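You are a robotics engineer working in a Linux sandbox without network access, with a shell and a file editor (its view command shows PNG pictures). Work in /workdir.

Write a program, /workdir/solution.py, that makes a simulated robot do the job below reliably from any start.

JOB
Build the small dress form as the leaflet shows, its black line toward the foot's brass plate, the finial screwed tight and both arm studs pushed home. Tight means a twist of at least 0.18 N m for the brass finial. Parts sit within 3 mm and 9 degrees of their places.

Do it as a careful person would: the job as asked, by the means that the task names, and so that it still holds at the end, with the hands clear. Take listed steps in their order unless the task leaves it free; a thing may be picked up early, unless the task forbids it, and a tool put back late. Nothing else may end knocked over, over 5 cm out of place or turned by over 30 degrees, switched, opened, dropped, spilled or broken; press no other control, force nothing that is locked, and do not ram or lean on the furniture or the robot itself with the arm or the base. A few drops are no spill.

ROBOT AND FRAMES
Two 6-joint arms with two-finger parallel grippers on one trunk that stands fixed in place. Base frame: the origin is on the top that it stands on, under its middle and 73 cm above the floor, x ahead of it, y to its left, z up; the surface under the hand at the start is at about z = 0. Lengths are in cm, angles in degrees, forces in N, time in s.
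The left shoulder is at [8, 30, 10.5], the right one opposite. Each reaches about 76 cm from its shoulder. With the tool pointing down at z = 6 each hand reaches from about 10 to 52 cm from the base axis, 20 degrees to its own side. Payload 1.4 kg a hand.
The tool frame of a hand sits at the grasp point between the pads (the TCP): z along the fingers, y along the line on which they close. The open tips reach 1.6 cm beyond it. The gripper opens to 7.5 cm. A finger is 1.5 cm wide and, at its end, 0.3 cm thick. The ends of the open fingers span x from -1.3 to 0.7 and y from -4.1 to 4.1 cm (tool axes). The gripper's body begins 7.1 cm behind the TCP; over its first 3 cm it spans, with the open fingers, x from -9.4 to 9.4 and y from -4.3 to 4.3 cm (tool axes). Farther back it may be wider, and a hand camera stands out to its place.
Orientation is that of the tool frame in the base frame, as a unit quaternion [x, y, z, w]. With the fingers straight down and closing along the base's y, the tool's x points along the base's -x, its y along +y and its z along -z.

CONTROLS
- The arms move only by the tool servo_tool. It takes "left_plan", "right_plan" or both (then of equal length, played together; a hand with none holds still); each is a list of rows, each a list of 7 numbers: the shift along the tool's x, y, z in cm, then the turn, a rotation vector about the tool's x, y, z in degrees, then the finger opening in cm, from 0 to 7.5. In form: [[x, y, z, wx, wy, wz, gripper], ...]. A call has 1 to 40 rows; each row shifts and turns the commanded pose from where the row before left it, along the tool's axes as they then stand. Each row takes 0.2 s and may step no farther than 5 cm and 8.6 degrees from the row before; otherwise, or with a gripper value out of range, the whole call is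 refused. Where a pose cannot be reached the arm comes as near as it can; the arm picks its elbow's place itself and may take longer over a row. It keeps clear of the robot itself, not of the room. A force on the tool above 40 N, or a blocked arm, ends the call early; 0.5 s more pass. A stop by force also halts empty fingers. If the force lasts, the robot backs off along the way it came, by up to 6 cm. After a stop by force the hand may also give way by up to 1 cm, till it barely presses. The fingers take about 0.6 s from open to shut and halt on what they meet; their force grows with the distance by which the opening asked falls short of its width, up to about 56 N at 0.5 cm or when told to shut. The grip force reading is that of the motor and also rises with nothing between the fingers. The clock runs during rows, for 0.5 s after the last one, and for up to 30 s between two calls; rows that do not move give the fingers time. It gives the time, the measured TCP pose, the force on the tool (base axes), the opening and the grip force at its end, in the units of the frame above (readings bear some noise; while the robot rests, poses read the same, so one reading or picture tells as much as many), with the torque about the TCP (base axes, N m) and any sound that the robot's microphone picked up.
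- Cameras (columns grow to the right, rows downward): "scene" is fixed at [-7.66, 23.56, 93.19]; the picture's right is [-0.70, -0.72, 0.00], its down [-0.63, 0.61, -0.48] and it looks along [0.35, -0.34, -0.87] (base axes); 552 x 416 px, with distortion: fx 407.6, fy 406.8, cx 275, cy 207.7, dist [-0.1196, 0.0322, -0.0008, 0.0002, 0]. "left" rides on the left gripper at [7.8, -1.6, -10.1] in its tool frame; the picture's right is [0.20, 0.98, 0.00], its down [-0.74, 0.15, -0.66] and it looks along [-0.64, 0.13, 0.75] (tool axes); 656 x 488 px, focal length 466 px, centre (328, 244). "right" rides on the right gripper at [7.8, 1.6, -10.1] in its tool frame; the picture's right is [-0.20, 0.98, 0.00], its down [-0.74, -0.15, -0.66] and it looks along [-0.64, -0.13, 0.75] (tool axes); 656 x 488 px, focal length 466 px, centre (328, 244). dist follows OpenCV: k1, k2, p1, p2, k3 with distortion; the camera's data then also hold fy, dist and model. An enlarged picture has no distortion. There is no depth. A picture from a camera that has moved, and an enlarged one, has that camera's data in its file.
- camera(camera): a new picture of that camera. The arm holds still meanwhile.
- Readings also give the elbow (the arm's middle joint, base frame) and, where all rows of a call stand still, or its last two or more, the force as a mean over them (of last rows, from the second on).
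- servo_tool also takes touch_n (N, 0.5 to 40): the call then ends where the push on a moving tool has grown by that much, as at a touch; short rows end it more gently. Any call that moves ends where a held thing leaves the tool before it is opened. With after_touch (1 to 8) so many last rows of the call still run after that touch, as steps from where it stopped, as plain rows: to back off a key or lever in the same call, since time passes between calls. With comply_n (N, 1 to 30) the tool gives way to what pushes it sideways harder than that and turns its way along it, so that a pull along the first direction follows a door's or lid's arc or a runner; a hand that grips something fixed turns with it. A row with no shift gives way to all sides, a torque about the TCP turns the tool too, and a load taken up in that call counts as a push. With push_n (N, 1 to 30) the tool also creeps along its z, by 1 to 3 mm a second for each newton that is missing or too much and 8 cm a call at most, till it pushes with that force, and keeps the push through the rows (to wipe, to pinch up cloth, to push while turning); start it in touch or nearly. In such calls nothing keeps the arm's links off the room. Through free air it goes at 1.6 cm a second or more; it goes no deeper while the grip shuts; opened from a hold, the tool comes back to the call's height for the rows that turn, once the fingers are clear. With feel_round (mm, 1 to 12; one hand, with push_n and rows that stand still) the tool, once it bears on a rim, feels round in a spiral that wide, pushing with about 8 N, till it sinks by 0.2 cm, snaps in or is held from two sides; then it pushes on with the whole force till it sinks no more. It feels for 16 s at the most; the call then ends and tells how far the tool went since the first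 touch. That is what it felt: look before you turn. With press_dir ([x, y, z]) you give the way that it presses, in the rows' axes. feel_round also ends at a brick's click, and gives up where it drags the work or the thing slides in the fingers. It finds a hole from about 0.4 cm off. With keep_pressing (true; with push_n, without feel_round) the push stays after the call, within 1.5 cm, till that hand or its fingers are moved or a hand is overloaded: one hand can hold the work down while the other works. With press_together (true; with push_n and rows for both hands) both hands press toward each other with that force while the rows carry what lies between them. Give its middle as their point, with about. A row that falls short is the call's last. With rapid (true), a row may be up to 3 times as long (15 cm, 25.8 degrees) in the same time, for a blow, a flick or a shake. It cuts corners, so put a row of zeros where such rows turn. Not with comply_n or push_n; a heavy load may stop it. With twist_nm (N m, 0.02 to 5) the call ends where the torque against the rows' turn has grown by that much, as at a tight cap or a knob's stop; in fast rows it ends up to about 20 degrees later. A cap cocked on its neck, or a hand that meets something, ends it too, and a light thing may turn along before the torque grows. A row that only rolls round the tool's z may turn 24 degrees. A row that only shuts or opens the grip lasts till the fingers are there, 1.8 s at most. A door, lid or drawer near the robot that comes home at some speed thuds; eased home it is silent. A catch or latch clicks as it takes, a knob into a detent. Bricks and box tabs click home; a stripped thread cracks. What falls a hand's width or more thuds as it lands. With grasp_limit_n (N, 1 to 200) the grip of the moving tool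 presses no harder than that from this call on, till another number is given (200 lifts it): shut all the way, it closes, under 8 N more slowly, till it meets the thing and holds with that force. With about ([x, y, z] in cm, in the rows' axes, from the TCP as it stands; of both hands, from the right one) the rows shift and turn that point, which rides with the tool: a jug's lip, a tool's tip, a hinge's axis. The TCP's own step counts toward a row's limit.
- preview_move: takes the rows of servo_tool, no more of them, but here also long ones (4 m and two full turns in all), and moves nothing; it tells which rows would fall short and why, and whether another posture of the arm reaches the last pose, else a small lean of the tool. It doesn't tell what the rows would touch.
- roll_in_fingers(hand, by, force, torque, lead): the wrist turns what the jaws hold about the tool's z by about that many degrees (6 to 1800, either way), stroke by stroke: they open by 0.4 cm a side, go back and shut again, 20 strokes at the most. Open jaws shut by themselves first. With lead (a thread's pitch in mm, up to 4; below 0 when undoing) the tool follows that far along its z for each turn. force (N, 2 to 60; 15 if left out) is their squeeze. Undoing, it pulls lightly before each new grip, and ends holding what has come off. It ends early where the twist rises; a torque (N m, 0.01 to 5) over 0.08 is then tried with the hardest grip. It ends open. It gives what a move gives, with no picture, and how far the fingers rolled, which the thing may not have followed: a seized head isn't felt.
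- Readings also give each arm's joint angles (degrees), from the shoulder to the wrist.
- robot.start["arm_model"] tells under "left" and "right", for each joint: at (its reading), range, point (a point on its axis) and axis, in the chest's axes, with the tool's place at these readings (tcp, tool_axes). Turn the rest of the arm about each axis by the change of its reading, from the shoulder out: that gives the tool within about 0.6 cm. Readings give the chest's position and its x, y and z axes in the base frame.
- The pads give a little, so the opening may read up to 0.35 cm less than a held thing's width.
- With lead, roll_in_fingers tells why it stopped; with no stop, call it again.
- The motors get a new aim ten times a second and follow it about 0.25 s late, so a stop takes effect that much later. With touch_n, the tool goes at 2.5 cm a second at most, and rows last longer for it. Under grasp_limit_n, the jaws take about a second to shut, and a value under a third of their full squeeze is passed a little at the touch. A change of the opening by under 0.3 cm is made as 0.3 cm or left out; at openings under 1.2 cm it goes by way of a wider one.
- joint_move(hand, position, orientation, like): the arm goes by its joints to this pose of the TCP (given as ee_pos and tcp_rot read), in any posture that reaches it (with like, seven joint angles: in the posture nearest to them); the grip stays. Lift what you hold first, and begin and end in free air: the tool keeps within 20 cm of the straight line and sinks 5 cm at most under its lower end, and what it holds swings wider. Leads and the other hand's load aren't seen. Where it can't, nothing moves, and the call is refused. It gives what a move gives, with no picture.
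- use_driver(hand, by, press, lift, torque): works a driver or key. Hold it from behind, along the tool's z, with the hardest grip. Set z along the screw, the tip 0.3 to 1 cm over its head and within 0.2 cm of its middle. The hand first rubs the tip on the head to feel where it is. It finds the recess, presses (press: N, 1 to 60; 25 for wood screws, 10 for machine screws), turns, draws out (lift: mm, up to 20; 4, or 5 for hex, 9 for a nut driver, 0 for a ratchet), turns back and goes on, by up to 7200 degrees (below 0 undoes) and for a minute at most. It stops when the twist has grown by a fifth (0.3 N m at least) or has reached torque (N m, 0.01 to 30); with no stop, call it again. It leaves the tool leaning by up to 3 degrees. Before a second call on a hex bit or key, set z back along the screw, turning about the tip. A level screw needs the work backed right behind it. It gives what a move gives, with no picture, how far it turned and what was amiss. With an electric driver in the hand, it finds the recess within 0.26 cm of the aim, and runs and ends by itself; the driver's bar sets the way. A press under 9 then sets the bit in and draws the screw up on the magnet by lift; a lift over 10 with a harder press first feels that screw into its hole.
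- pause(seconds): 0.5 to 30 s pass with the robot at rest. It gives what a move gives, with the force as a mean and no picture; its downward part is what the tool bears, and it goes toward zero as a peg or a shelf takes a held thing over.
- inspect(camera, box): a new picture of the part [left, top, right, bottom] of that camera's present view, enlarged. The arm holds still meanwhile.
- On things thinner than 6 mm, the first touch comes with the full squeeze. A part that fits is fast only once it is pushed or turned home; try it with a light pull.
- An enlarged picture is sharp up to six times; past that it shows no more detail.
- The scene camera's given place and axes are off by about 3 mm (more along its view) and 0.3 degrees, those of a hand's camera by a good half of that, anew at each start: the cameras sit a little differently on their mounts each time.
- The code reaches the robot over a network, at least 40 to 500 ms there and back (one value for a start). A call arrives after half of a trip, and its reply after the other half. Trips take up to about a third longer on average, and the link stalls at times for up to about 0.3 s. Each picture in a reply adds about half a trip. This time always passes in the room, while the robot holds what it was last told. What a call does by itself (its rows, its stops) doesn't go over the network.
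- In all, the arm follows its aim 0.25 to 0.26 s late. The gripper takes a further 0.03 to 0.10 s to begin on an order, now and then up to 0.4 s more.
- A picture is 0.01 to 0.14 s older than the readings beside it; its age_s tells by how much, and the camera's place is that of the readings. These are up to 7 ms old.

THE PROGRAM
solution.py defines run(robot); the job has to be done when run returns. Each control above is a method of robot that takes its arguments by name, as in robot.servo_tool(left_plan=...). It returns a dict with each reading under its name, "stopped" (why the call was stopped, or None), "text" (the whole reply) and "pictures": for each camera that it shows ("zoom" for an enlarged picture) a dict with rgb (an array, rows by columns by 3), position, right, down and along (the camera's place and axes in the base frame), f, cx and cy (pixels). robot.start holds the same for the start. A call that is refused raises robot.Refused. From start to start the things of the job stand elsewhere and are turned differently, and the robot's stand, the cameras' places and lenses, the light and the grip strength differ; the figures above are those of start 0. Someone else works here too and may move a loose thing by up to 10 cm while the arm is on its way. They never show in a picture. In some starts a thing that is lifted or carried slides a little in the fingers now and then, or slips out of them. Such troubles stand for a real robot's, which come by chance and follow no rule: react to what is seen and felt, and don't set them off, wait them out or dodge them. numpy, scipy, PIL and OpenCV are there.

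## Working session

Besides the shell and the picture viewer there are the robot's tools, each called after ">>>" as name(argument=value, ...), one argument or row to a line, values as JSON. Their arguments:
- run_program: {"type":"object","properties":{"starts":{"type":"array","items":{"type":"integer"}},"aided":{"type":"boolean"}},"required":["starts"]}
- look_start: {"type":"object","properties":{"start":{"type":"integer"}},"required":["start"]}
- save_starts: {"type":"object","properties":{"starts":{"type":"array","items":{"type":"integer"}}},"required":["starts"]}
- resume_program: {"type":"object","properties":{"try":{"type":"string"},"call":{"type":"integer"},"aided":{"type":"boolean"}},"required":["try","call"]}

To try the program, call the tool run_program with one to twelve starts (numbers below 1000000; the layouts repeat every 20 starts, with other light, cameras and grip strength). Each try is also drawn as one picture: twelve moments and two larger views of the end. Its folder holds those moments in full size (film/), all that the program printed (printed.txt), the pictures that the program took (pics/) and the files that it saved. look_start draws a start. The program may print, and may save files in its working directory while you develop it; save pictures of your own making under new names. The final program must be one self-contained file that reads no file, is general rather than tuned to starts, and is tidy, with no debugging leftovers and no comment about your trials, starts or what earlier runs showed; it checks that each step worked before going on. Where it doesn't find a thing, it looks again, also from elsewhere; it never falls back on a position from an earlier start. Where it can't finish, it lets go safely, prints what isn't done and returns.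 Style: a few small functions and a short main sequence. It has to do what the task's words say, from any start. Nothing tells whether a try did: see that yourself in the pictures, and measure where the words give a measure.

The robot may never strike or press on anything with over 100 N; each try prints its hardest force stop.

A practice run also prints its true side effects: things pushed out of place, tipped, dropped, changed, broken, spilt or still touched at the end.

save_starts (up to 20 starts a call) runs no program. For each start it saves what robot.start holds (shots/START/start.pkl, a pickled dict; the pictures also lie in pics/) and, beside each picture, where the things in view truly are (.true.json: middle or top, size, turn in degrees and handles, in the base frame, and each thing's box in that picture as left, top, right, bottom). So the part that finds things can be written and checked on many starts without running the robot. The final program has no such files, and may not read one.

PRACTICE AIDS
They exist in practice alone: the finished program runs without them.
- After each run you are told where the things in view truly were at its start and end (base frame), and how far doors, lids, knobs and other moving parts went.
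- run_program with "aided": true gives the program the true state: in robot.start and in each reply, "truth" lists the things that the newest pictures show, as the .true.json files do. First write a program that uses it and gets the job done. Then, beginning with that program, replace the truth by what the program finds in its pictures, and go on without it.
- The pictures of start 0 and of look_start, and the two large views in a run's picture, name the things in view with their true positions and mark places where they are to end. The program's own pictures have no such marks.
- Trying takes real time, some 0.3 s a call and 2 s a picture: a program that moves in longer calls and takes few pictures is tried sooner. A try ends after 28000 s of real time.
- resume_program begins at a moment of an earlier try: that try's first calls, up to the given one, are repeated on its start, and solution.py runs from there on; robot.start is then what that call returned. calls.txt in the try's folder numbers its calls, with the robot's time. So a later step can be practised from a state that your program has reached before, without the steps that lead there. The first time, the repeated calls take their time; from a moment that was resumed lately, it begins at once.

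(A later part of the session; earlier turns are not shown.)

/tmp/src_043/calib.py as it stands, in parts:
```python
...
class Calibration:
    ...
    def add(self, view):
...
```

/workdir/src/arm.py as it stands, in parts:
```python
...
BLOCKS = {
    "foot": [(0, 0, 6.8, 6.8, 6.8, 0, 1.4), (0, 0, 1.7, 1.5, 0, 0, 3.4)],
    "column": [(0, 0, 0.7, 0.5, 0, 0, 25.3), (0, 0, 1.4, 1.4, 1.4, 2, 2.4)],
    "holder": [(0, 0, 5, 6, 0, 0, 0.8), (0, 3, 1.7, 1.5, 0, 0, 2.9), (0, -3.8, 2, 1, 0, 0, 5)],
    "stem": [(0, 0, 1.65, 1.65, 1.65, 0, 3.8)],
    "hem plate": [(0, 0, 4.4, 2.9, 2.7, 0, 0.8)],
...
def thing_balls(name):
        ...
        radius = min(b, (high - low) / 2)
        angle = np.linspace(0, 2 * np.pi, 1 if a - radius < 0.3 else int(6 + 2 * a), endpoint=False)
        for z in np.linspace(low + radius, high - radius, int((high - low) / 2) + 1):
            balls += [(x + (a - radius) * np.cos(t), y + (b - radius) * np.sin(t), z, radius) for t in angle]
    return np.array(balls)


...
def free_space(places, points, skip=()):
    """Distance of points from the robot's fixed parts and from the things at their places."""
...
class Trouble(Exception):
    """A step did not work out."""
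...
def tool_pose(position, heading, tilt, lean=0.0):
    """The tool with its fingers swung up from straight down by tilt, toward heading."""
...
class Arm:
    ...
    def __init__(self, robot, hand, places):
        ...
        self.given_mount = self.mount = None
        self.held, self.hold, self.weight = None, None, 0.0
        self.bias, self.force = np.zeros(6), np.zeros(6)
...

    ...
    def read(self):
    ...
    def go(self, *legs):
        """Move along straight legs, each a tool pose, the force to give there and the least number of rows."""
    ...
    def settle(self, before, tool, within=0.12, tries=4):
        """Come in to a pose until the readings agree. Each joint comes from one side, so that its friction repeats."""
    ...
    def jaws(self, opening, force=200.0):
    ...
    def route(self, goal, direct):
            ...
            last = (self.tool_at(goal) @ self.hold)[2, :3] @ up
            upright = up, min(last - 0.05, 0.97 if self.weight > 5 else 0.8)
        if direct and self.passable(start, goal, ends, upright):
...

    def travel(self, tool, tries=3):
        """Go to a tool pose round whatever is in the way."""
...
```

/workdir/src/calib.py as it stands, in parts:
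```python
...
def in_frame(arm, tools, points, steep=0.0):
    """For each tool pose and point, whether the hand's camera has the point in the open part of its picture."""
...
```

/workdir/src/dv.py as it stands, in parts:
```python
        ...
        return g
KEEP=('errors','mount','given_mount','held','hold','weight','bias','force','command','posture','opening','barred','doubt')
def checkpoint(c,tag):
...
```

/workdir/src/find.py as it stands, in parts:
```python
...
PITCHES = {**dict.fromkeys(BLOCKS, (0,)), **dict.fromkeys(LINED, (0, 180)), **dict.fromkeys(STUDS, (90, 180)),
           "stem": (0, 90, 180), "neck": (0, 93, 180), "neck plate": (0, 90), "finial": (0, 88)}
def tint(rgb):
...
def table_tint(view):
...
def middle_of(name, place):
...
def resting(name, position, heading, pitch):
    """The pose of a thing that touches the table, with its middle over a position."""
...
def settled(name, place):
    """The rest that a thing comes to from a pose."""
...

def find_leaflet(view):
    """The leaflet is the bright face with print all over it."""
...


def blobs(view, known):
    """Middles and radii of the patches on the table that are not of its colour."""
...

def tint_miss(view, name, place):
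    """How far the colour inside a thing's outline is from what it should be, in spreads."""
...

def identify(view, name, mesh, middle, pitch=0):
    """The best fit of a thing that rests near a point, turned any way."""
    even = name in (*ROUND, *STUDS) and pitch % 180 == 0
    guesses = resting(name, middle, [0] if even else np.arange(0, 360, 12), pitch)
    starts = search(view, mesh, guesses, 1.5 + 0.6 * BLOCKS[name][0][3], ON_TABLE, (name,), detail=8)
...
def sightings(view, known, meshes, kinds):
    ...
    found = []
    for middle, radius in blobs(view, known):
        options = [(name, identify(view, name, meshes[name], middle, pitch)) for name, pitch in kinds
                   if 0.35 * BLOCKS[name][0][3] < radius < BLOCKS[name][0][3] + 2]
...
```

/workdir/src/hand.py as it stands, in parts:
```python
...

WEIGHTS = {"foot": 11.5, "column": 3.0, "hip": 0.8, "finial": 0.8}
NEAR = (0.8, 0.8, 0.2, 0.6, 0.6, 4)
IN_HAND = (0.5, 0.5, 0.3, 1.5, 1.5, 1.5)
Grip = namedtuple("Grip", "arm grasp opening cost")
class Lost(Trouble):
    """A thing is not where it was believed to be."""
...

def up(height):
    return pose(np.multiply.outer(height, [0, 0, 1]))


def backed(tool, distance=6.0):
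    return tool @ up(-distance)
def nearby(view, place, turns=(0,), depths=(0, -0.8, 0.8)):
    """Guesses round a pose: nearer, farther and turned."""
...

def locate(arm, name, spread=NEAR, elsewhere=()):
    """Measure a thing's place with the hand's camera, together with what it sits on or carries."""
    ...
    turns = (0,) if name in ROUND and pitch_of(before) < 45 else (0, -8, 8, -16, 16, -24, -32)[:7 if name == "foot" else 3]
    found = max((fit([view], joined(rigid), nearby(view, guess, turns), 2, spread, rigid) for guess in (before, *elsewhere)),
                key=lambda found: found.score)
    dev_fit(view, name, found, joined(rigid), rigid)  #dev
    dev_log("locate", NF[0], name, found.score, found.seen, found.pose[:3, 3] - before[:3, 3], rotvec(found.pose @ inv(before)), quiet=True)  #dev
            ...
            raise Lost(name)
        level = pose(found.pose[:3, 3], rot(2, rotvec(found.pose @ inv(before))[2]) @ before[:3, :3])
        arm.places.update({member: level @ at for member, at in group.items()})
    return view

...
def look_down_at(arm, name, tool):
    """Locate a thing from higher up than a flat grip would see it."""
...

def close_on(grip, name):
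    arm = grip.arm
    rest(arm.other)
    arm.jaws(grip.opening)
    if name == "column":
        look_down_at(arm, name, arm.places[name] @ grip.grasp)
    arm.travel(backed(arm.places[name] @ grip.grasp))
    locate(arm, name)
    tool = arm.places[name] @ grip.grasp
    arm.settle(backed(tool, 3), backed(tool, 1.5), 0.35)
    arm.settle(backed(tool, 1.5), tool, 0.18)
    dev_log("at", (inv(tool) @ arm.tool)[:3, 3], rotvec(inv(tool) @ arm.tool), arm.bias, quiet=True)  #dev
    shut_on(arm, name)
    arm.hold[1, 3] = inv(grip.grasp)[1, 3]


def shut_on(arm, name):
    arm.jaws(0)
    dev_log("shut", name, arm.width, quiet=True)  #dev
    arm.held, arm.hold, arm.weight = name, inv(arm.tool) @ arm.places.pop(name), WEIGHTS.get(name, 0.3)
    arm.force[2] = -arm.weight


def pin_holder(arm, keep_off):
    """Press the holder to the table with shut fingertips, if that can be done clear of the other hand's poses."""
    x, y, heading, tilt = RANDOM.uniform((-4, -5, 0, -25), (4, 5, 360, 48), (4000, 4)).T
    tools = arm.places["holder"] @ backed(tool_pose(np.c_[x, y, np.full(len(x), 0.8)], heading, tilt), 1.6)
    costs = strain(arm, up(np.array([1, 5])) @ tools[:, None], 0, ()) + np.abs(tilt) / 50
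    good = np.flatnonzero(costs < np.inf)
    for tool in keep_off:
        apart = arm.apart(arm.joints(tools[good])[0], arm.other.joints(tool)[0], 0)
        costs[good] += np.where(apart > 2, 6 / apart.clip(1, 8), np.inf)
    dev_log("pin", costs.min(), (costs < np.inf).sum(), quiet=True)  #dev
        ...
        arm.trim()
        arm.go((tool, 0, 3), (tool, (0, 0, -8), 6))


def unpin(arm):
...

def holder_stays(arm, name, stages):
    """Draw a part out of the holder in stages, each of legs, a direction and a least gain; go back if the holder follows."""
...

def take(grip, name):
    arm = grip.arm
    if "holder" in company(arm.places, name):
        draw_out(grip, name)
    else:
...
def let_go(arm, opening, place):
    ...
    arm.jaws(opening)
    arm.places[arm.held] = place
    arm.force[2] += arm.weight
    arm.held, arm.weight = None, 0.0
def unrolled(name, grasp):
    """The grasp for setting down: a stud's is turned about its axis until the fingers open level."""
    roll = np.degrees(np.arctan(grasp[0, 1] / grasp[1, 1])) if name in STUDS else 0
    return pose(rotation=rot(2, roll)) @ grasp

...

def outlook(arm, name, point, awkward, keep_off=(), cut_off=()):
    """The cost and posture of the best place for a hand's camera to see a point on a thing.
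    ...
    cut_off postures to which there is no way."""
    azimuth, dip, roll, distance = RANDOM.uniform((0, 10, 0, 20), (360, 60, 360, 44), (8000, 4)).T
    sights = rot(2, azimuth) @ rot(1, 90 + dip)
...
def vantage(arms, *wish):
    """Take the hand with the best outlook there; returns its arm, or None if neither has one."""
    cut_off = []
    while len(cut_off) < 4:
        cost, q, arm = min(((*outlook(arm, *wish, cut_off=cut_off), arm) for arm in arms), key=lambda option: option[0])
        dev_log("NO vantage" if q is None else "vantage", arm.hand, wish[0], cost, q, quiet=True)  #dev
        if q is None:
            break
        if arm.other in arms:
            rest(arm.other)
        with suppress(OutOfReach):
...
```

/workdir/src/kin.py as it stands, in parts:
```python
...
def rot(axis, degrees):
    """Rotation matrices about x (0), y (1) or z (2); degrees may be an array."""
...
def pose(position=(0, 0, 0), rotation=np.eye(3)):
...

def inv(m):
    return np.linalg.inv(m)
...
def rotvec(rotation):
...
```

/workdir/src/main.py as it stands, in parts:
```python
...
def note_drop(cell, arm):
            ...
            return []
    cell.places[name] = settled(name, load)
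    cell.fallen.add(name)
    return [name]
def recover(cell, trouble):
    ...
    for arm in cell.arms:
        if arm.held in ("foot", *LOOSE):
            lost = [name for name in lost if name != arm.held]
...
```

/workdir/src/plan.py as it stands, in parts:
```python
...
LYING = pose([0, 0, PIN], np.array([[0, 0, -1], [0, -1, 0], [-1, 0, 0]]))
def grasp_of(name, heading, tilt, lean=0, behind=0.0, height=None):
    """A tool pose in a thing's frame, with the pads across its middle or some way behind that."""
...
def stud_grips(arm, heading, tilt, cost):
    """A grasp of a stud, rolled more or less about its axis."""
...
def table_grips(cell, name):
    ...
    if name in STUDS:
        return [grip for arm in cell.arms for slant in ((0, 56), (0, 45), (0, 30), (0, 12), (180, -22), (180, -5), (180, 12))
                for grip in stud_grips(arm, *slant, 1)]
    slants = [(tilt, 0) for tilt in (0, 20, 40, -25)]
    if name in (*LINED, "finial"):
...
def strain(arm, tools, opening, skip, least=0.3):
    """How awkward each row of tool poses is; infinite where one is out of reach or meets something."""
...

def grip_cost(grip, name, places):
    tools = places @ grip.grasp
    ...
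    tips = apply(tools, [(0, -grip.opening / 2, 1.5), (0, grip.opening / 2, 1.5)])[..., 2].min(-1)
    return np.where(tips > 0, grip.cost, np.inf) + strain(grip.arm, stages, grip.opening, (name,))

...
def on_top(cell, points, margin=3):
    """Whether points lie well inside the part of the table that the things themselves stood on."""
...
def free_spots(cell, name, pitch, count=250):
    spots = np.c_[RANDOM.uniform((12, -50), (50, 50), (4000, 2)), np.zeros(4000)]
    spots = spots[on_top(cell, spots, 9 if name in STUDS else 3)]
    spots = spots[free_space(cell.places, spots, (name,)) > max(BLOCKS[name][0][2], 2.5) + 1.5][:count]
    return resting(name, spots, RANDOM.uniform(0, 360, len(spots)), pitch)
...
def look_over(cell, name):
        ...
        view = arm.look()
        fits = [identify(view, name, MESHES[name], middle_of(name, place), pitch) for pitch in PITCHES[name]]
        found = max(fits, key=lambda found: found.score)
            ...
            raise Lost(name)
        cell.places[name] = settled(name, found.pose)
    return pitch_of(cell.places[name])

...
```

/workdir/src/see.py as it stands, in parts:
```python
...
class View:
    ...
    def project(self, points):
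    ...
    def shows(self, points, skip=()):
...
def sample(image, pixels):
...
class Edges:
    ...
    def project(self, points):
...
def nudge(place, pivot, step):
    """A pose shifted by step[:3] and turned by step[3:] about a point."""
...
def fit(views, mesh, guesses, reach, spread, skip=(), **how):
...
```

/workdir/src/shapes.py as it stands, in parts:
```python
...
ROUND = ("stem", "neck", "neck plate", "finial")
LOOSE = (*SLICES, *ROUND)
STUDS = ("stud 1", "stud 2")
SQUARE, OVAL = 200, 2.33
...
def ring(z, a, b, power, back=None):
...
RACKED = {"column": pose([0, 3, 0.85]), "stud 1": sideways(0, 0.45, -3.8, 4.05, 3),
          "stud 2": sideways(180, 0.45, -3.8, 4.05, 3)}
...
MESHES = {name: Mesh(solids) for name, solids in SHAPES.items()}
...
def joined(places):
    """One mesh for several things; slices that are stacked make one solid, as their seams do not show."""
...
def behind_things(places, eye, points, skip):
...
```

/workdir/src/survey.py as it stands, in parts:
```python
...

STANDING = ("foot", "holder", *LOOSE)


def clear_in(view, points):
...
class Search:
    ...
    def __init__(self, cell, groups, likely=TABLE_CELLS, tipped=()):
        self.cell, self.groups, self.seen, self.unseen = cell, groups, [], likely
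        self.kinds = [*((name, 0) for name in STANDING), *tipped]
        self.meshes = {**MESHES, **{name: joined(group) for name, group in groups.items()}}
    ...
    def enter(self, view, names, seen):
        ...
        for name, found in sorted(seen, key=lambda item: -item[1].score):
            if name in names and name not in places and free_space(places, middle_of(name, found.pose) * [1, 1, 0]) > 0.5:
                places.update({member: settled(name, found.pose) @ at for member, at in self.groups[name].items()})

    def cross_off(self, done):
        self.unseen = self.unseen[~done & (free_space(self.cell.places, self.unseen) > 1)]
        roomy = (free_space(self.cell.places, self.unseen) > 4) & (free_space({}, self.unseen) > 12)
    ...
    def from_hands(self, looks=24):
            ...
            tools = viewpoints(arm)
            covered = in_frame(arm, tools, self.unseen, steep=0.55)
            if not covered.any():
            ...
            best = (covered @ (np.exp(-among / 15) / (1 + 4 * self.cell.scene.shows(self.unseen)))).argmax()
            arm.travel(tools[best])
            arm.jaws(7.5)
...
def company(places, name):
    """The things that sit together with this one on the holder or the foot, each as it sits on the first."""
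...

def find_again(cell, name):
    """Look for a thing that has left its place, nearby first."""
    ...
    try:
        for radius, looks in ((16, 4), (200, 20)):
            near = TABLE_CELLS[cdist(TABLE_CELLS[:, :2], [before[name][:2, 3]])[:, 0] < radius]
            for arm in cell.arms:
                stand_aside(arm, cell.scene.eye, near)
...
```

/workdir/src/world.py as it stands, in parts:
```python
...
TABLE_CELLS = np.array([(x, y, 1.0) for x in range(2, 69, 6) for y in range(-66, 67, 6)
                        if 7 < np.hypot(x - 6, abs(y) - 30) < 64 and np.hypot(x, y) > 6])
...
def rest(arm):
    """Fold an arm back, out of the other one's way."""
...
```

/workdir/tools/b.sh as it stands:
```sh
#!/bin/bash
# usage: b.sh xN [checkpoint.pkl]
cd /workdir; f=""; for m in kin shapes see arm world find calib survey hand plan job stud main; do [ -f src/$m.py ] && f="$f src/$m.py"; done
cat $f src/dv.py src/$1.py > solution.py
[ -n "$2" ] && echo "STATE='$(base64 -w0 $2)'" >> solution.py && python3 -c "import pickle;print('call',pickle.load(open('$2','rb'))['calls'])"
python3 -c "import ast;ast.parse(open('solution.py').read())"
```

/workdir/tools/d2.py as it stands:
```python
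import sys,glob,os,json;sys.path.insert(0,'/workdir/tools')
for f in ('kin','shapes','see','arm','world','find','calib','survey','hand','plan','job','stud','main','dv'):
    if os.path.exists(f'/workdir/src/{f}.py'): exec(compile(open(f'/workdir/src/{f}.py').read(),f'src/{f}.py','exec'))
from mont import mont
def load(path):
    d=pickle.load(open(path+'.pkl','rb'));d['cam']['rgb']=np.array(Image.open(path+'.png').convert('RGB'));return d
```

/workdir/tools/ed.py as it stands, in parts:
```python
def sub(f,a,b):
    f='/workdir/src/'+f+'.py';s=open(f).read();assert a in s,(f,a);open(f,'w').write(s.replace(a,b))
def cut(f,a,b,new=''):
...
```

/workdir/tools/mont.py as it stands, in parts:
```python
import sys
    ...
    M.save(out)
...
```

```bash
cd /workdir && cat tools/sim.py tools/cal.py tools/off.py tools/all.py | cut -c1-220
```

```text
exec(open('/workdir/tools/off.py').read())
os.makedirs('/tmp/simwd',exist_ok=True)
class Kin:
    class Refused(Exception): pass
    def __init__(s):
        s.T={h:forward(h,np.array([25 if h=='left' else -25,-50,120,10,0,0.])) for h in BASE};s.w=dict(left=7.5,right=7.5);s.t=0;s.start=s.reply();s.cell=None
    def reply(s):
        r=dict(stopped=None,text='',t=round(s.t))
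        for h,T in s.T.items(): r.update({h+'_ee_pos':T[:3,3],h+'_tcp_rot':Rotation.from_matrix(T[:3,:3]).as_quat(),h+'_grip_width':s.w[h]})
        return r
    def preview_move(s,**k): return dict(text='every row is in reach')
    def servo_tool(s,**k):
        for h in BASE:
            for r in k.get(h+'_plan',[]): s.T[h]=s.T[h]@pose(r[:3],turn(r[3:6]));s.t+=.2;s.w[h]=r[6] or (s.w[h] if getattr(s.cell,h).held else s.w[h]-2.3)
        s.t+=1;return s.reply()
    def joint_move(s,**k): return s.reply()
def locate(arm,name): pass
def check_hold(arm): pass
def dev_preview(*a): pass
LOG=[]
def dev_log(*a,quiet=False): LOG.append(' '.join(map(fmt,a)))
def simcell(T):
    c=Cell.__new__(Cell);c.robot=Kin();c.robot.cell=c;c.places=dict(T)
    if 'holder' in T: c.places.update({n:T['holder']@a for n,a in RACKED.items()})
    c.left,c.right=c.arms=[Arm(c.robot,h,c.places) for h in('left','right')];c.left.other,c.right.other=c.right,c.left
    for a in c.arms: a.mount=mount0(a.hand);a.doubt=0
    c.top=cv2.convexHull(np.array([p[:2,3] for p in T.values()]+[b[:2] for b in BASE.values()],'f4'));return c
def dev_reply(a): pass
def line_up(arm,name,mouth): return mouth
def checkpoint(c,tag): pass
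def simck(path,s=5):
    st=pickle.load(open(path,'rb'));c=simcell(layout(s));c.places.clear();c.places.update(st['cell'].pop('places'));c.__dict__.update(st['cell'])
    for a,d in zip(c.arms,st['arms']): a.__dict__.update(d);c.robot.T[a.hand]=a.command;a.reply=st['reply']
    return c
class FV: eye=np.zeros(3)
def locate(arm,name):
    v=FV();v.eye=(arm.tool@arm.mount)[:3,3];return v
def line_vote(view,name,place): return 1 if place is SIMC[-1].places[name] else -1
SIMC=[];_sc=simcell
def simcell(T): SIMC.append(_sc(T));return SIMC[-1]
def line_up(arm,mouth): return mouth
def locate(arm,name,spread=None,e=None):
    v=FV();v.eye=(arm.tool@arm.mount)[:3,3];return v
def triangulate(*a): return np.eye(4)
def tie(*a): pass
def fit(views,mesh,guesses,*a,**k): return Fit(guesses[0]@up(-.4*(mesh in(MESHES['stud 1'],MESHES['stud 2']))),.8,1)
def dev_fit(*a): pass
def true_studs(c): pass
def keep_track(c): pass
def survey(c): pass
Arm.look=lambda a:None
LEAN=[0]
def lean_of(c):
    for a in c.arms: stand_aside(a,c.scene.eye,apply(c.places['foot'],[(0,0,27),(0,0,1)]))
    LEAN[0]+=1;return np.array([LEAN[0]%2,0,0.])
_rp=Kin.reply
def _reply(s):
    r=_rp(s);s.n=getattr(s,'n',0)+1
    for h in BASE:
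        r[h+'_moment']=[0,0,.5];r[h+'_contact_force']=np.zeros(3)
        a=getattr(getattr(s,'cell',None),h,None)
        if a and a.held in STUDS and abs((a.aim@a.hold)[2,3]-21.08)>.9 and abs((a.aim@a.hold)[2,3]-21.08)<1.1: r[h+'_ee_pos']=r[h+'_ee_pos']-[0,0,(a.aim@a.hold)[2,3]-21.08]
    return r
Kin.reply=_reply
def simrun(s):
    c=simcell(layout(s));c.holes=None;j=json.load(open(f'/workdir/shots/{s}/pics/000_scene.json'));c.scene=View(dict(pickle.load(open(f'/workdir/shots/{s}/start.pkl','rb'))['pictures']['scene']),c.blocked);LOG.clear();T=
    for title,step in STEPS.items():
        t=time.time()
        for k in range(3):
            try:
                if k: recover(c,Trouble())
                step[0](c,*step[1:]);break
            except Trouble as e:
                import traceback;print('  ',s,title,'FAIL',e,[f.name for f in traceback.extract_tb(e.__traceback__)[1:]])
        else: break
        T.append(round(time.time()-t))
    print(s,[l for l in LOG if l.startswith(('site','NO','drag','pin'))],'moves',' '.join(l.split()[1] for l in LOG if l.startswith('move')),'t',round(c.robot.t),'cpu',T[1:2],sum(T));return c
del STEPS['find the parts']
Arm.bent=lambda a,q,f:forward(a.hand,q)
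_do=draw_out
def draw_out(grip,name):
    if name in STUDS:
        close_on(grip,name);a=grip.arm;ax=(a.tool@a.hold)[:3,2];pin_holder(a.other,[a.aim,pose(3*ax)@a.aim]);a.go((pose(3*ax*[1,1,0])@a.aim,0,3));unpin(a.other)
    else: _do(grip,name)
def both_views(arm): return None,None
def bare_hole(v,h): return None
def look_over(c,n): return pitch_of(c.places[n])
_sc2=simcell
def simcell(T):
    c=_sc2(T);c.fallen=set();c.twists=[];return c
exec(open('/workdir/tools/off.py').read())
def dev_log(*a,**k): pass
def pic(f):
    j=json.load(open(f[:-4]+'.json'));j['rgb']=np.array(Image.open(f).convert('RGB'));return j
def calviews(s,h,run='045'):
    d=f'/workdir/runs/{run}_start{s}'
    if os.path.exists(d+'/ck_01.pkl'):
        st=pickle.load(open(d+'/ck_01.pkl','rb'));P=st['cell']['places'];last=st['calls']
    else:
        L=layout(s%20);P={'leaflet':L['leaflet']};best={};last=10**6
        for l in open(d+'/log.txt'):
            if l.startswith('mount'): break
            m=re.match(r'seen (.*) (0\.\d+) \[(.*)\]',l)
            if m and float(m[2])>best.get(m[1],0): best[m[1]]=float(m[2]);P[m[1]]=upright([*map(float,m[3].split())],heading_of(L[m[1]]))
        P.update({n:P['holder']@a for n,a in RACKED.items()})
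    G=pickle.load(open('/workdir/runs/045_start47/ck_01.pkl','rb'))['arms'][h=='right']['given_mount']
    rep={}
    for k in('left','right'):
        T=forward(k,np.array([25 if k=='left' else -25,-50,120,10,0,0.]));rep.update({k+'_ee_pos':T[:3,3],k+'_tcp_rot':Rotation.from_matrix(T[:3,:3]).as_quat(),k+'_grip_width':7.5})
    F=[f for f in sorted(glob.glob(f'{d}/pics/*_{h}.png'),key=lambda f:int(os.path.basename(f).split('_')[0])) if 0<int(os.path.basename(f).split('_')[0])<last]
    ds=[pic(f) for f in F[:15]];v=View(ds[0]);v.reply=rep;c=offcell(v);a=getattr(c,h);c.places.update(P);V=[];a.mount=a.given_mount=G
    for p in ds:
        T=View(p).camera@inv(G);a.reply=dict(rep,**{h+'_ee_pos':T[:3,3],h+'_tcp_rot':Rotation.from_matrix(T[:3,:3]).as_quat()})
        c.robot.camera=lambda camera:dict(pictures={h:p});V.append(a.look())
    V=[v for v in V if v.camera[2,2]<-.25]
    calibrate_mount(a,V[:2])
    return c,a,V
def ckviews(s,ck,lo,hi,run='045',width=4.5):
    """hand views of a run between two call numbers, with the state of a checkpoint"""
    d=f'/workdir/runs/{run}_start{s}';st=pickle.load(open(f'{d}/ck_{ck}.pkl','rb'));rep={}
    for k in('left','right'):
        T=forward(k,np.array([100 if k=='left' else -100,-50,120,10,0,0.]));rep.update({k+'_ee_pos':T[:3,3],k+'_tcp_rot':Rotation.from_matrix(T[:3,:3]).as_quat(),k+'_grip_width':width})
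    lo=st['calls'] if lo is None else lo
    for f in sorted(glob.glob(f'{d}/pics/*t.png'),key=lambda f:int(os.path.basename(f).split('_')[0])):
        n,h=os.path.basename(f)[:-4].split('_')
        if lo<=int(n)<=hi:
            p=pic(f);v=View(p);v.reply=rep;c=offcell(v);c.places.update(st['cell']['places'])
            for a,dd in zip(c.arms,st['arms']): a.__dict__.update(dd);a.held=None
            a=getattr(c,h);T=v.camera@inv(a.given_mount);a.reply=dict(rep,**{h+'_ee_pos':T[:3,3],h+'_tcp_rot':Rotation.from_matrix(T[:3,:3]).as_quat()})
            c.robot.camera=lambda camera:dict(pictures={h:p});yield int(n),c,a,a.look()
exec(open('/workdir/tools/d2.py').read())
class Fake:
    class Refused(Exception): pass
    def __init__(s,reply): s.start=reply
def offcell(v):
    c=Cell.__new__(Cell);c.robot=Fake(v.reply);c.places={}
    c.left,c.right=c.arms=[Arm(c.robot,h,c.places) for h in('left','right')];c.left.other,c.right.other=c.right,c.left
    v.blocked=c.blocked;c.scene=v;return c
def setview(c,v):
    for a in c.arms: a.reply=v.reply
    v.blocked=c.blocked
S18=[21,22,23,24,25,26,27,28,30,31,32,35]
def closeup(v,n,P,size=330,half=None,text=None,mesh=None):
    pts,al,_=visible_outline(v,mesh or MESHES[n],P,(n,));u=v.project(pts);m=(u.min(0)+u.max(0))/2;h=half or np.ptp(u,axis=0).max()*.6;z=size/2/h
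    im=cv2.warpAffine(v.rgb,np.c_[z*np.eye(2),size/2-z*m],(size,size),flags=cv2.INTER_CUBIC)
    e=Edges(v,pts,1,45);cl=e.nearest(e.project(pts),e.normals(pts,al),max(.04,.7/e.scale))[1]
    for p,c_ in zip((u-m)*z+size/2,cl): cv2.circle(im,tuple((p*16).round().astype(int)),12,(0,255,0) if c_>.35 else (255,0,0),-1,cv2.LINE_AA,4)
    return label(im,text or n)
def handviews(s,h):
    ds=[load(f[:-4]) for f in sorted(glob.glob(f'runs/016_start{s}/{h}??.pkl'))]
    rep={}
    for k in('left','right'):
        T=forward(k,np.array([25 if k=='left' else -25,-50,120,10,0,0.]));rep.update({k+'_ee_pos':T[:3,3],k+'_tcp_rot':Rotation.from_matrix(T[:3,:3]).as_quat(),k+'_grip_width':7.5})
    v=View(ds[0]['cam']);v.reply=rep;c=offcell(v);a=getattr(c,h);c.places.update(ds[0]['places']);V=[]
    for d in ds:
        T=d['read'];a.reply=dict(rep,**{h+'_ee_pos':T[:3,3],h+'_tcp_rot':Rotation.from_matrix(T[:3,:3]).as_quat()})
        c.robot.camera=lambda camera:dict(pictures={h:d['cam']});V.append(a.look())
    return c,a,V
def layout(s):
    T={}
    for f in glob.glob(f'shots/{s}/pics/*.true.json'):
        j=json.load(open(f));T.update(truths(dict(truth=j if isinstance(j,list) else j['things'])))
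    for f in glob.glob(f'runs/018_start{s+20}/m?.pkl'): T={**pickle.load(open(f,'rb'))['truth'],**T}
    for f in glob.glob(f'runs/016_start{s}/left00.pkl'): T={**pickle.load(open(f,'rb'))['places'],**T}
    if 'leaflet' not in T: T['leaflet']=upright((61.7,-17.1 if s==16 else -10.1,0),-89)
    return T
import sys
exec(open('/workdir/tools/sim.py').read())
for s in map(int,sys.argv[1:]): simrun(s)
```

```bash
cd /workdir && cat > /tmp/e1.py <<'E'
exec(open('tools/ed.py').read())
# --- locate / grasping
sub('hand','def locate(arm, name, spread=NEAR, elsewhere=()):','def locate(arm, name, spread=NEAR):')
sub('hand','''    found = max((fit([view], joined(rigid), nearby(view, guess, turns), 2, spread, rigid) for guess in (before, *elsewhere)),
                key=lambda found: found.score)
''','''    found = fit([view], joined(rigid), nearby(view, before, turns), 2, spread, rigid)
''')
sub('hand','''        level = pose(found.pose[:3, 3], rot(2, rotvec(found.pose @ inv(before))[2]) @ before[:3, :3])
        arm.places.update({member: level @ at for member, at in group.items()})
''','''        put(arm.places, group, pose(found.pose[:3, 3], rot(2, rotvec(found.pose @ inv(before))[2]) @ before[:3, :3]))
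''')
sub('survey','''def find_again(cell, name):''','''def put(places, group, place):
    places.update({member: place @ at for member, at in group.items()})


def find_again(cell, name):''')
sub('survey','''                places.update({member: settled(name, found.pose) @ at for member, at in self.groups[name].items()})''','''                put(places, self.groups[name], settled(name, found.pose))''')
cut('hand','def close_on(grip, name):','def pin_holder(','''def close_on(grip, name):
    arm = grip.arm
    rest(arm.other)
    arm.jaws(grip.opening)
    if name == "column":
        look_down_at(arm, name, arm.places[name] @ grip.grasp)
    arm.travel(backed(arm.places[name] @ grip.grasp))
    locate(arm, name)
    tool = arm.places[name] @ grip.grasp
    arm.settle(backed(tool, 3), backed(tool, 1.5), 0.35)
    if name in STUDS:
        locate(arm, name)
        tool = arm.places[name] @ grip.grasp
    arm.settle(backed(tool, 1.5), tool, 0.18)
    dev_log("at", (inv(tool) @ arm.tool)[:3, 3], rotvec(inv(tool) @ arm.tool), arm.bias, quiet=True)  #dev
    shut_on(arm, name)
    arm.hold[1, 3] = inv(grip.grasp)[1, 3]


def shut_on(arm, name):
    """Shut gently first, so that a thing that is not caught squarely is not flung away."""
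    arm.jaws(0, 6)
    arm.jaws(0)
    dev_log("shut", name, arm.width, quiet=True)  #dev
    arm.load = company(arm.places, name) if name == "holder" else {name: np.eye(4)}
    arm.held, arm.hold, arm.weight = name, inv(arm.tool) @ arm.places[name], WEIGHTS.get(name, 0.3)
    arm.force[2] = -arm.weight
    for member in arm.load:
        del arm.places[member]


''')
sub('hand','''        arm.go((tool, 0, 3), (tool, (0, 0, -8), 6))
''','''        arm.go((tool, 0, 3), (tool, (0, 0, -8), 6))
        return arm
''')
cut('hand','def holder_stays(','def take(grip, name):','''def pull(arm, name, attempt):
    """Rock a part outward while the other hand watches the holder, or after two attempts pins it.

    If the holder comes along, it is pushed back. Returns how far the part has come out."""
    def seat():
        with suppress(Lost):
            locate(eye, "holder", IN_HAND)
        return arm.places["holder"] @ RACKED[name]

    part, axis = arm.tool @ arm.hold, arm.places["holder"][:3, :3] @ RACKED[name][:3, 2].round()
    pivot = part[:3, 3] + axis
    level = nudge(arm.aim, pivot, np.r_[0, 0, 0, np.degrees(np.cross(part[:3, 2], axis))])
    way = [level, pose(4 * axis) @ level, pose(4 * axis + [0, 0, 6]) @ level]
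    watch = "holder", pivot, lambda sights: 4 * np.abs(sights @ axis), way
    eye = attempt > 1 and pin_holder(arm.other, way[:2]) or vantage([arm.other], *watch) or arm
    rocks = (2, 3, 4.5)[attempt % 3] * np.array([(1, 0), (0, 1), (-1, 0), (0, -1), (0, 0)]) @ part[:3, :2].T
    first = seat()
    for stage in range(4):
        arm.go(*[(nudge(level, pivot, np.r_[0.25 * (5 * stage + k) * axis, rock]), (0, 0, -1), 3)
                 for k, rock in enumerate(rocks, 1)])
        moved = (seat() - first)[:3, 3] @ axis
        drawn = (arm.tool @ arm.hold - part)[:3, 3] @ axis - moved
        dev_log("drawn", name, eye.hand, drawn, "moved", moved, quiet=True)  #dev
        if drawn > 2.8:
            break
        if moved > 0.8 and drawn < 1.4:
            arm.go((pose(drawn * axis) @ level, 0, 8))
            break
    unpin(arm.other)
    put(arm.places, company(arm.places, "holder"), settled("holder", arm.places["holder"]))
    return drawn


def draw_out(grip, name):
    """Ease a part out of the light holder. A grip too far in pinches the holder as well; one too far out slips off."""
    arm, out, drawn, empty = grip.arm, 0.3, 0.0, 0
    for attempt in range(9):
        if not arm.held:
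            close_on(grip._replace(grasp=up(out) @ grip.grasp), name)
        if arm.width > 0.5:
            out, drawn = out + 0.15, drawn + pull(arm, name, attempt - empty)
        else:
            out, drawn, empty = out - 0.2, 0.0, empty + 1
        if drawn > 2.4:
            return
        if drawn < 0.8:
            let_go(arm, grip.opening, arm.places["holder"] @ RACKED[name])
            arm.go((backed(arm.aim), 0, 5))
            drawn = 0.0
        if empty == 3:
            raise Lost(name)
    raise Trouble(f"the {name} does not come out of the holder")


''')
sub('hand','''    if "holder" in company(arm.places, name):
        draw_out(grip, name)''','''    if name in RACKED and "holder" in company(arm.places, name):
        draw_out(grip, name)''')
sub('hand','''    arm.places[arm.held] = place
    arm.force[2] += arm.weight''','''    put(arm.places, arm.load, place)
    arm.force[2] += arm.weight''')
sub('hand','WEIGHTS = {"foot": 11.5, "column": 3.0,','WEIGHTS = {"foot": 11.5, "column": 3.0, "holder": 1.5,')
sub('arm','self.held, self.hold, self.weight = None, None, 0.0','self.held, self.hold, self.load, self.weight = None, None, {}, 0.0')
sub('arm','0.97 if self.weight > 5 else 0.8','0.98 if self.held in ("foot", "holder") else 0.8')
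sub('arm','min(last - 0.05,','min(last - 0.02,')
sub('dv',"'held','hold',","'held','hold','load',")
E
python3 /tmp/e1.py; grep -n "blob\|seen\|hand search\|TROUBLE" runs/045_start45/log.txt | sed -n '/2123.00/,$p' | cut -c1-150 | head -50
```

```text
643:TROUBLE 2 1704 2123.00 the stud 1 is not where it was < fit_stud press_studs face_hole sight_stud
644:  blob [ 57.6 -60.8] 2.21 [('holder', 0, 0.0), ('hem plate', 0, 0.0), ('hip', 0, 0.0)]
645:  blob [ 14.  -35.6] 1.53 [('shoulder', 0, 0.06), ('hem plate', 0, 0.0), ('hip', 0, 0.0)]
646:  blob [54.8 -0.4] 0.91 [('rib', 0, 0.29), ('shoulder', 0, 0.0), ('stem', 0, 0.0)]
647:  blob [15.2 29.2] 0.82 [('stem', 0, 0.0), ('neck', 0, 0.0), ('neck plate', 0, 0.0)]
648:  blob [ 45.2 -20.8] 0.64 [('stem', 0, 0.0), ('neck', 0, 0.0), ('neck plate', 0, 0.0)]
649:  blob [ 42.4 -17.6] 0.63 [('finial', 0, 0.15), ('neck plate', 0, 0.09), ('stem', 0, 0.0)]
650:  blob [ 52.4 -15.6] 1.73 [('finial', 0, 0.23), ('stud 1', 90, 0.13), ('hem plate', 0, 0.0)]
651:  blob [54.  -4.8] 1.69 [('hem plate', 0, 0.0), ('hip', 0, 0.0), ('waist', 0, 0.0)]
652:  blob [54.4 -0.4] 1.43 [('neck', 0, 0.37), ('hip', 0, 0.29), ('stud 1', 90, 0.21)]
653:  blob [ 46.8 -13.6] 0.93 [('rib', 0, 0.0), ('shoulder', 0, 0.0), ('stem', 0, 0.0)]
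654:hand search left 6 5 ['stud 1']
655:  blob [ 25.2 -53.2] 1.83 [('rib', 0, 0.29), ('neck', 0, 0.29), ('stud 1', 89, 0.16)]
656:  blob [ 25.2 -44.8] 1.43 [('stud 1', 90, 0.18), ('hem plate', 0, 0.0), ('hip', 0, 0.0)]
657:  blob [ 53.6 -11.6] 1.31 [('hem plate', 0, 0.0), ('hip', 0, 0.0), ('waist', 0, 0.0)]
658:  blob [ 53.2 -15.6] 0.96 [('waist', 0, 0.0), ('rib', 0, 0.0), ('shoulder', 0, 0.0)]
659:hand search left 1 1 ['stud 1']
660:  blob [ 12.  -38.4] 2.69 [('stud 1', 90, 0.23), ('foot', 0, 0.0), ('holder', 0, 0.0)]
661:  blob [56.8 20.4] 1.43 [('stud 1', 90, 0.18), ('hem plate', 0, 0.0), ('hip', 0, 0.0)]
662:  blob [56.  12.8] 1.31 [('rib', 0, 0.26), ('hip', 0, 0.26), ('hem plate', 0, 0.0)]
663:  blob [55.2  5.6] 1.03 [('hem plate', 0, 0.0), ('hip', 0, 0.0), ('waist', 0, 0.0)]
664:  blob [54.8 -0.4] 0.91 [('rib', 0, 0.0), ('shoulder', 0, 0.0), ('stem', 0, 0.0)]
665:  blob [ 42.4 -17.6] 0.66 [('finial', 0, 0.15), ('neck plate', 0, 0.1), ('stem', 0, 0.0)]
666:  blob [ 45.2 -20.8] 0.64 [('stem', 0, 0.0), ('neck', 0, 0.0), ('neck plate', 0, 0.0)]
667:  blob [54.8  2.8] 1.46 [('stud 1', 90, 0.29), ('hem plate', 0, 0.0), ('hip', 0, 0.0)]
668:  blob [55.2 10.4] 1.40 [('hem plate', 0, 0.0), ('hip', 0, 0.0), ('waist', 0, 0.0)]
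669:  blob [ 53.6 -12.4] 1.31 [('finial', 0, 0.11), ('hem plate', 0, 0.0), ('hip', 0, 0.0)]
670:hand search left 72 5 ['stud 1']
671:  blob [54.8 11.6] 2.55 [('holder', 0, 0.54), ('rib', 0, 0.31), ('hem plate', 0, 0.27)]
672:  blob [55.2 19.6] 2.52 [('holder', 0, 0.45), ('shoulder', 0, 0.28), ('hip', 0, 0.26)]
673:hand search left 67 7 ['stud 1']
674:  blob [52.4 -9.6] 0.91 [('stud 1', 89, 0.11), ('rib', 0, 0.0), ('shoulder', 0, 0.0)]
675:  blob [54.   7.2] 0.82 [('stem', 0, 0.0), ('neck', 0, 0.0), ('neck plate', 0, 0.0)]
676:hand search right 60 5 ['stud 1']
677:hand search right 55 5 ['stud 1']
678:  blob [56.  20.4] 1.83 [('hem plate', 0, 0.0), ('hip', 0, 0.0), ('waist', 0, 0.0)]
679:  blob [55.6 13.6] 1.71 [('hem plate', 0, 0.16), ('stud 1', 90, 0.09), ('hip', 0, 0.0)]
680:  blob [54.8  3.6] 1.46 [('stud 1', 90, 0.3), ('hem plate', 0, 0.0), ('hip', 0, 0.0)]
681:hand search left 50 3 ['stud 1']
682:hand search left 47 3 ['stud 1']
683:  blob [56.8 20.8] 1.11 [('bust', 0, 0.21), ('stud 1', 90, 0.05), ('hem plate', 0, 0.0)]
684:  blob [64. 44.] 1.04 [('rib', 1, 0.2), ('neck plate', 1, 0.1), ('stud 1', 89, 0.06)]
685:  blob [56.4 16. ] 1.03 [('bust', 0, 0.21), ('stud 1', 90, 0.06), ('hem plate', 0, 0.0)]
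686:  blob [56.  13.6] 1.03 [('stud 1', 89, 0.04), ('hem plate', 0, 0.0), ('hip', 0, 0.0)]
687:  blob [62.8 39.6] 0.98 [('rib', 0, 0.2), ('stud 1', 89, 0.04), ('waist', 1, 0.0)]
688:  blob [62.  37.2] 0.98 [('rib', 0, 0.2), ('neck plate', 1, 0.12), ('stud 1', 89, 0.03)]
689:  blob [60.4 32.4] 0.98 [('stud 1', 89, 0.04), ('waist', 0, 0.0), ('rib', 0, 0.0)]
690:  blob [61.2 34.8] 0.94 [('rib', 0, 0.2), ('stud 1', 89, 0.05), ('waist', 1, 0.0)]
691:  blob [59.6 30. ] 0.94 [('waist', 1, 0.0), ('rib', 0, 0.0), ('shoulder', 0, 0.0)]
692:  blob [58.8 27.6] 0.94 [('stud 1', 89, 0.03), ('waist', 1, 0.0), ('rib', 0, 0.0)]
```

```bash
cd /workdir && cat > /tmp/e2.py <<'E'
exec(open('tools/ed.py').read())
cut('find','def blobs(view, known):','def tint_miss(','''def blobs(view, known, warm=0.15, height=1.0, apart=1.0):
    """Middles and radii of the patches over the table that are warmer in colour than it, apart from the known things."""
    grid = np.moveaxis(np.mgrid[-6:76:0.4, -80:80:0.4, 1:2], 0, -1)[:, :, 0] * [1, 1, height]
    colours = sample(view.rgb, view.project(grid))
    warmth = tint(cv2.GaussianBlur(colours.astype("f4"), (0, 0), 0.8))[..., 1] - table_tint(view)[1]
    seen = view.shows(grid[::2, ::2].reshape(-1, 3)).reshape(grid[::2, ::2].shape[:2])
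    seen = (cv2.resize(seen.astype("u1"), grid.shape[1::-1]) > 0) & colours.any(-1)
    table = cv2.morphologyEx((seen & (warmth < 0.13)).astype("u1"), cv2.MORPH_OPEN, np.ones((5, 5)))
    if not table.any():
        return []
    top = cv2.fillConvexPoly(0 * table, cv2.convexHull(cv2.findNonZero(table)), 1)
    other = cv2.morphologyEx(top & seen & (warmth > warm), cv2.MORPH_CLOSE, np.ones((5, 5)))
    depth = 0.4 * cv2.GaussianBlur(cv2.distanceTransform(other, cv2.DIST_L2, 5), (0, 0), 1)
    peaks = (depth > 0.6) & (depth == cv2.dilate(depth, np.ones((7, 7)))) & (free_space(known, grid) > apart)
    found = []
    for radius, *middle in sorted(np.c_[depth[peaks], grid[peaks]].tolist(), reverse=True):
        if all(np.linalg.norm(middle - before) > size + radius for before, size in found):
            found.append((np.array(middle), radius))
    return found


''')
sub('find','''def find_leaflet(view):''','''def perch(places, name, point):
    """The shift up onto the plate of the foot or the holder, for a small thing that is over one of them."""
    plates = [plate for plate in ("foot", "holder") if plate in places and name in (*ROUND, *STUDS)]
    under = [BLOCKS[plate][0][6] for plate in plates if free_space({plate: places[plate]}, np.r_[point[:2], 0.3]) < 0]
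    return up(max(under, default=0))


def find_leaflet(view):''')
sub('find','''def identify(view, name, mesh, middle, pitch=0):''','''def identify(view, known, name, mesh, middle, pitch):''')
sub('find','''    guesses = resting(name, middle, [0] if even else np.arange(0, 360, 12), pitch)''','''    guesses = perch(known, name, middle) @ resting(name, middle, [0] if even else np.arange(0, 360, 12), pitch)''')
sub('find','''    for middle, radius in blobs(view, known):
        options = [(name, identify(view, name, meshes[name], middle, pitch)) for name, pitch in kinds''','''    may_have_rolled = any(pitch for _, pitch in kinds)
    for middle, radius in blobs(view, known) + (blobs(view, known, 0.45, 1.7, 0.2) if may_have_rolled else []):
        options = [(name, identify(view, known, name, meshes[name], middle, pitch)) for name, pitch in kinds''')
sub('survey','''            if name in names and name not in places and free_space(places, middle_of(name, found.pose) * [1, 1, 0]) > 0.5:
                put(places, self.groups[name], settled(name, found.pose))''','''            place = perch(places, name, middle_of(name, found.pose)) @ settled(name, found.pose)
            if name in names and name not in places and free_space(places, middle_of(name, place)) > 0.35:
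                put(places, self.groups[name], place)''')
sub('survey','''(free_space(self.cell.places, self.unseen) > 1)]''','''(free_space(self.cell.places, self.unseen) > 0.25)]''')
cut('survey','''            covered = in_frame(arm, tools, self.unseen, steep=0.55)''','''            arm.travel(tools[best])''','''            among = cdist(self.unseen, [place[:3, 3] for place in arm.places.values()]).min(1, initial=99)
            worth = np.exp(-among / 15) / (1 + 4 * self.cell.scene.shows(self.unseen))
            tools = tools[np.argsort(in_frame(arm, tools, self.unseen, steep=0.55) @ worth)[-20:]]
            hidden = [behind_things(arm.places, eye, self.unseen, ()) for eye in (tools @ arm.mount)[:, :3, 3]]
            covered = in_frame(arm, tools, self.unseen, steep=0.55) > hidden
            if not covered.any():
                self.unseen = self.unseen if look % 4 else self.likely
                continue
            best = (covered @ worth).argmax()
''')
sub('survey','''        self.cell, self.groups, self.seen, self.unseen = cell, groups, [], likely
''','''        self.cell, self.groups, self.seen = cell, groups, []
        self.unseen = self.likely = likely
''')
sub('survey','''        for radius, looks in ((16, 4), (200, 20)):
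            near = TABLE_CELLS[cdist(TABLE_CELLS[:, :2], [before[name][:2, 3]])[:, 0] < radius]
''','''        for near, looks in ((before[name][:3, 3] * [1, 1, 0] + NEIGHBOURHOOD, 6), (TABLE_CELLS, 20)):
''')
sub('survey','''STANDING = ("foot", "holder", *LOOSE)
''','''STANDING = ("foot", "holder", *LOOSE)
NEIGHBOURHOOD = np.array([(x, y, 1.7) for x in range(-15, 16, 3) for y in range(-15, 16, 3) if np.hypot(x, y) < 15])
''')
sub('plan','''        fits = [identify(view, name, MESHES[name], middle_of(name, place), pitch) for pitch in PITCHES[name]]''','''        fits = [identify(view, cell.places, name, MESHES[name], middle_of(name, place), pitch) for pitch in PITCHES[name]]''')
sub('plan','''        cell.places[name] = settled(name, found.pose)
    return''','''        cell.places[name] = perch(cell.places, name, middle_of(name, found.pose)) @ settled(name, found.pose)
    return''')
# up() is needed early
sub('hand','''def up(height):
    return pose(np.multiply.outer(height, [0, 0, 1]))


''','')
sub('kin','''def inv(m):''','''def up(height):
    return pose(np.multiply.outer(height, [0, 0, 1]))


def inv(m):''')
# grips
sub('plan','''        return [grip for arm in cell.arms for slant in ((0, 56), (0, 45), (0, 30), (0, 12), (180, -22), (180, -5), (180, 12))
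                for grip in stud_grips(arm, *slant, 1)]
''','''        slants = (0, 56), (0, 45), (0, 30), (180, -15), (180, 0)
        by_its_ends = [backed(LYING @ tool_pose([0.2, 0, 0], heading, tilt), 0.9) for heading in (90, -90) for tilt in (0, 20, 40)]
        return [grip for arm in cell.arms for slant in slants for grip in stud_grips(arm, *slant, 1)] + [
            Grip(arm, grasp, 4.5, 2.5) for arm in cell.arms for grasp in by_its_ends]
    if name == "holder":
        return [Grip(arm, pose([0, y, 0]) @ grasp_of(name, heading, tilt, height=height), opening, 1 + abs(tilt) / 100)
                for y, height, opening, headings in ((3, 2.9, 5.5, (0, 90, 180, 270)), (-3.8, 4.2, 4.2, (90, 270)))
                for arm in cell.arms for heading in headings for tilt in (0, 20, 40, -25)]
''')
sub('hand','''if name in STUDS else 0
    return pose(rotation=rot(2, roll)) @ grasp''','''if name in STUDS and abs(grasp[2, 1]) < 0.7 else 0
    return pose(rotation=rot(2, roll)) @ grasp''')
sub('plan','''    spots = spots[on_top(cell, spots, 9 if name in STUDS else 3)]
    spots = spots[free_space(cell.places, spots, (name,)) > max(BLOCKS[name][0][2], 2.5) + 1.5][:count]''','''    spots = spots[on_top(cell, spots, 9 if name in (*STUDS, "holder") else 3)]
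    girth = np.hypot(*MESHES[name].edges[:, 0, :2].T).max()
    spots = spots[free_space(cell.places, spots, moving_with(name)) > max(girth, 2.5) + 1.5][:count]''')
sub('plan','''strain(grip.arm, stages, grip.opening, (name,))''','''strain(grip.arm, stages, grip.opening, skip or moving_with(name))''')
sub('plan','''def grip_cost(grip, name, places):''','''def moving_with(name):
    return (name, *STUDS) if name == "holder" else (name,)


def grip_cost(grip, name, places, skip=()):''')
sub('arm','''        angle = np.linspace(0, 2 * np.pi, 1 if a - radius < 0.3 else int(6 + 2 * a), endpoint=False)
        for z in np.linspace(low + radius, high - radius, int((high - low) / 2) + 1):
            balls += [(x + (a - radius) * np.cos(t), y + (b - radius) * np.sin(t), z, radius) for t in angle]
''','''        for z in np.linspace(low + radius, high - radius, int((high - low) / 2) + 1):
            middles = ring(z, a - radius, b - radius, 2 if corner else SQUARE)[::48 if a - radius < 0.3 else 3]
            balls += [(*middle, radius) for middle in middles + [x, y, 0]]
''')
sub('hand','''RANDOM.uniform((0, 10, 0, 20), (360, 60, 360, 44), (8000, 4)).T''','''RANDOM.uniform((0, 10, 0, 20), (360, 68, 360, 52), (count, 4)).T''')
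sub('hand','''def outlook(arm, name, point, awkward, keep_off=(), cut_off=()):''','''def outlook(arm, name, point, awkward, keep_off=(), cut_off=(), count=12000):''')
cut('hand','''    cut_off = []
    while len(cut_off) < 4:''','''        if arm.other in arms:''','''    cut_off = []
    for count in (25000, 100000, 100000, 100000):
        options = [(*outlook(arm, *wish, cut_off=cut_off, count=count), arm) for arm in arms]
        cost, q, arm = min(options, key=lambda option: option[0])
        dev_log("NO vantage" if q is None else "vantage", arm.hand, wish[0], cost, q, quiet=True)  #dev
        if q is None:
            continue
''')
sub('main','''    cell.places[name] = settled(name, load)
    cell.fallen.add(name)''','''    put(cell.places, arm.load, settled(name, load))
    cell.fallen.add(name)''')
sub('main','''if arm.held in ("foot", *LOOSE):''','''if arm.held in STANDING:''')
E
python3 /tmp/e2.py; tools/b.sh x0; cat tools/d2.py | cut -c1-200; grep -n "TROUBLE\|CK\|hand search" runs/046_start43/log.txt | cut -c1-120 | tail -50 | head -24; tail -30 runs/046_start43/printed.txt | cut -c1-200
```

```text
import sys,glob,os,json;sys.path.insert(0,'/workdir/tools')
for f in ('kin','shapes','see','arm','world','find','calib','survey','hand','plan','job','stud','main','dv'):
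    if os.path.exists(f'/workdir/src/{f}.py'): exec(compile(open(f'/workdir/src/{f}.py').read(),f'src/{f}.py','exec'))
from mont import mont
def load(path):
    d=pickle.load(open(path+'.pkl','rb'));d['cam']['rgb']=np.array(Image.open(path+'.png').convert('RGB'));return d
115:CK took column 258 458.80
132:CK col 289 502.80
331:TROUBLE 1 866 1241.20 the stud 1 does not come out of the holder < <lambda> bring take draw_out
380:TROUBLE 2 1025 1443.10 the stud 1 is not where it was < <lambda> bring take draw_out
386:hand search left 7 5 ['stud 1']
388:hand search left 2 2 ['stud 1']
394:hand search left 65 9 ['stud 1']
396:hand search left 56 11 ['stud 1']
398:hand search right 45 3 ['stud 1']
404:hand search right 42 5 ['stud 1']
406:hand search left 37 3 ['stud 1']
407:hand search left 34 2 ['stud 1']
408:hand search right 32 7 ['stud 1']
410:hand search right 25 4 ['stud 1']
411:hand search left 21 2 ['stud 1']
413:hand search left 19 2 ['stud 1']
417:hand search right 17 9 ['stud 1']
426:hand search right 8 3 ['stud 1']
428:hand search left 5 1 ['stud 1']
430:hand search right 4 3 ['stud 1']
431:hand search right 1 1 ['stud 1']
432:hand search left 252 21 ['stud 1']
435:hand search right 191 13 ['stud 1']
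437:hand search right 178 9 ['stud 1']
TROUBLE 1 866 1241.20 the stud 1 does not come out of the holder < <lambda> bring take draw_out
TROUBLE 2 1025 1443.10 the stud 1 is not where it was < <lambda> bring take draw_out
TROUBLE 3 1159 1722.90 cannot find the stud 1 < recover find_again
TROUBLE 4 1171 1735.70 the stud 1 is not where it was < stand_up look_over
TROUBLE 5 1297 2017.50 cannot find the stud 1 < recover find_again
TROUBLE 6 1309 2031.30 the stud 1 is not where it was < stand_up look_over
Traceback (most recent call last):
  File "solution.py", line 2646, in run
    persist(c,lambda c:bring(c,name,lambda s:np.where(gap(p,s)[0]>8,0,np.inf)))
    ~~~~~~~^^^^^^^^^^^^^^^^^^^^^^^^^^^^^^^^^^^^^^^^^^^^^^^^^^^^^^^^^^^^^^^^^^^^
  File "solution.py", line 2487, in persist
    raise trouble
  File "solution.py", line 2482, in persist
    stand_up(cell, name)
    ~~~~~~~~^^^^^^^^^^^^
  File "solution.py", line 1786, in stand_up
    pitch = look_over(cell, name)
  File "solution.py", line 1778, in look_over
    raise Lost(name)
<run_path>.Lost: the stud 1 is not where it was
```

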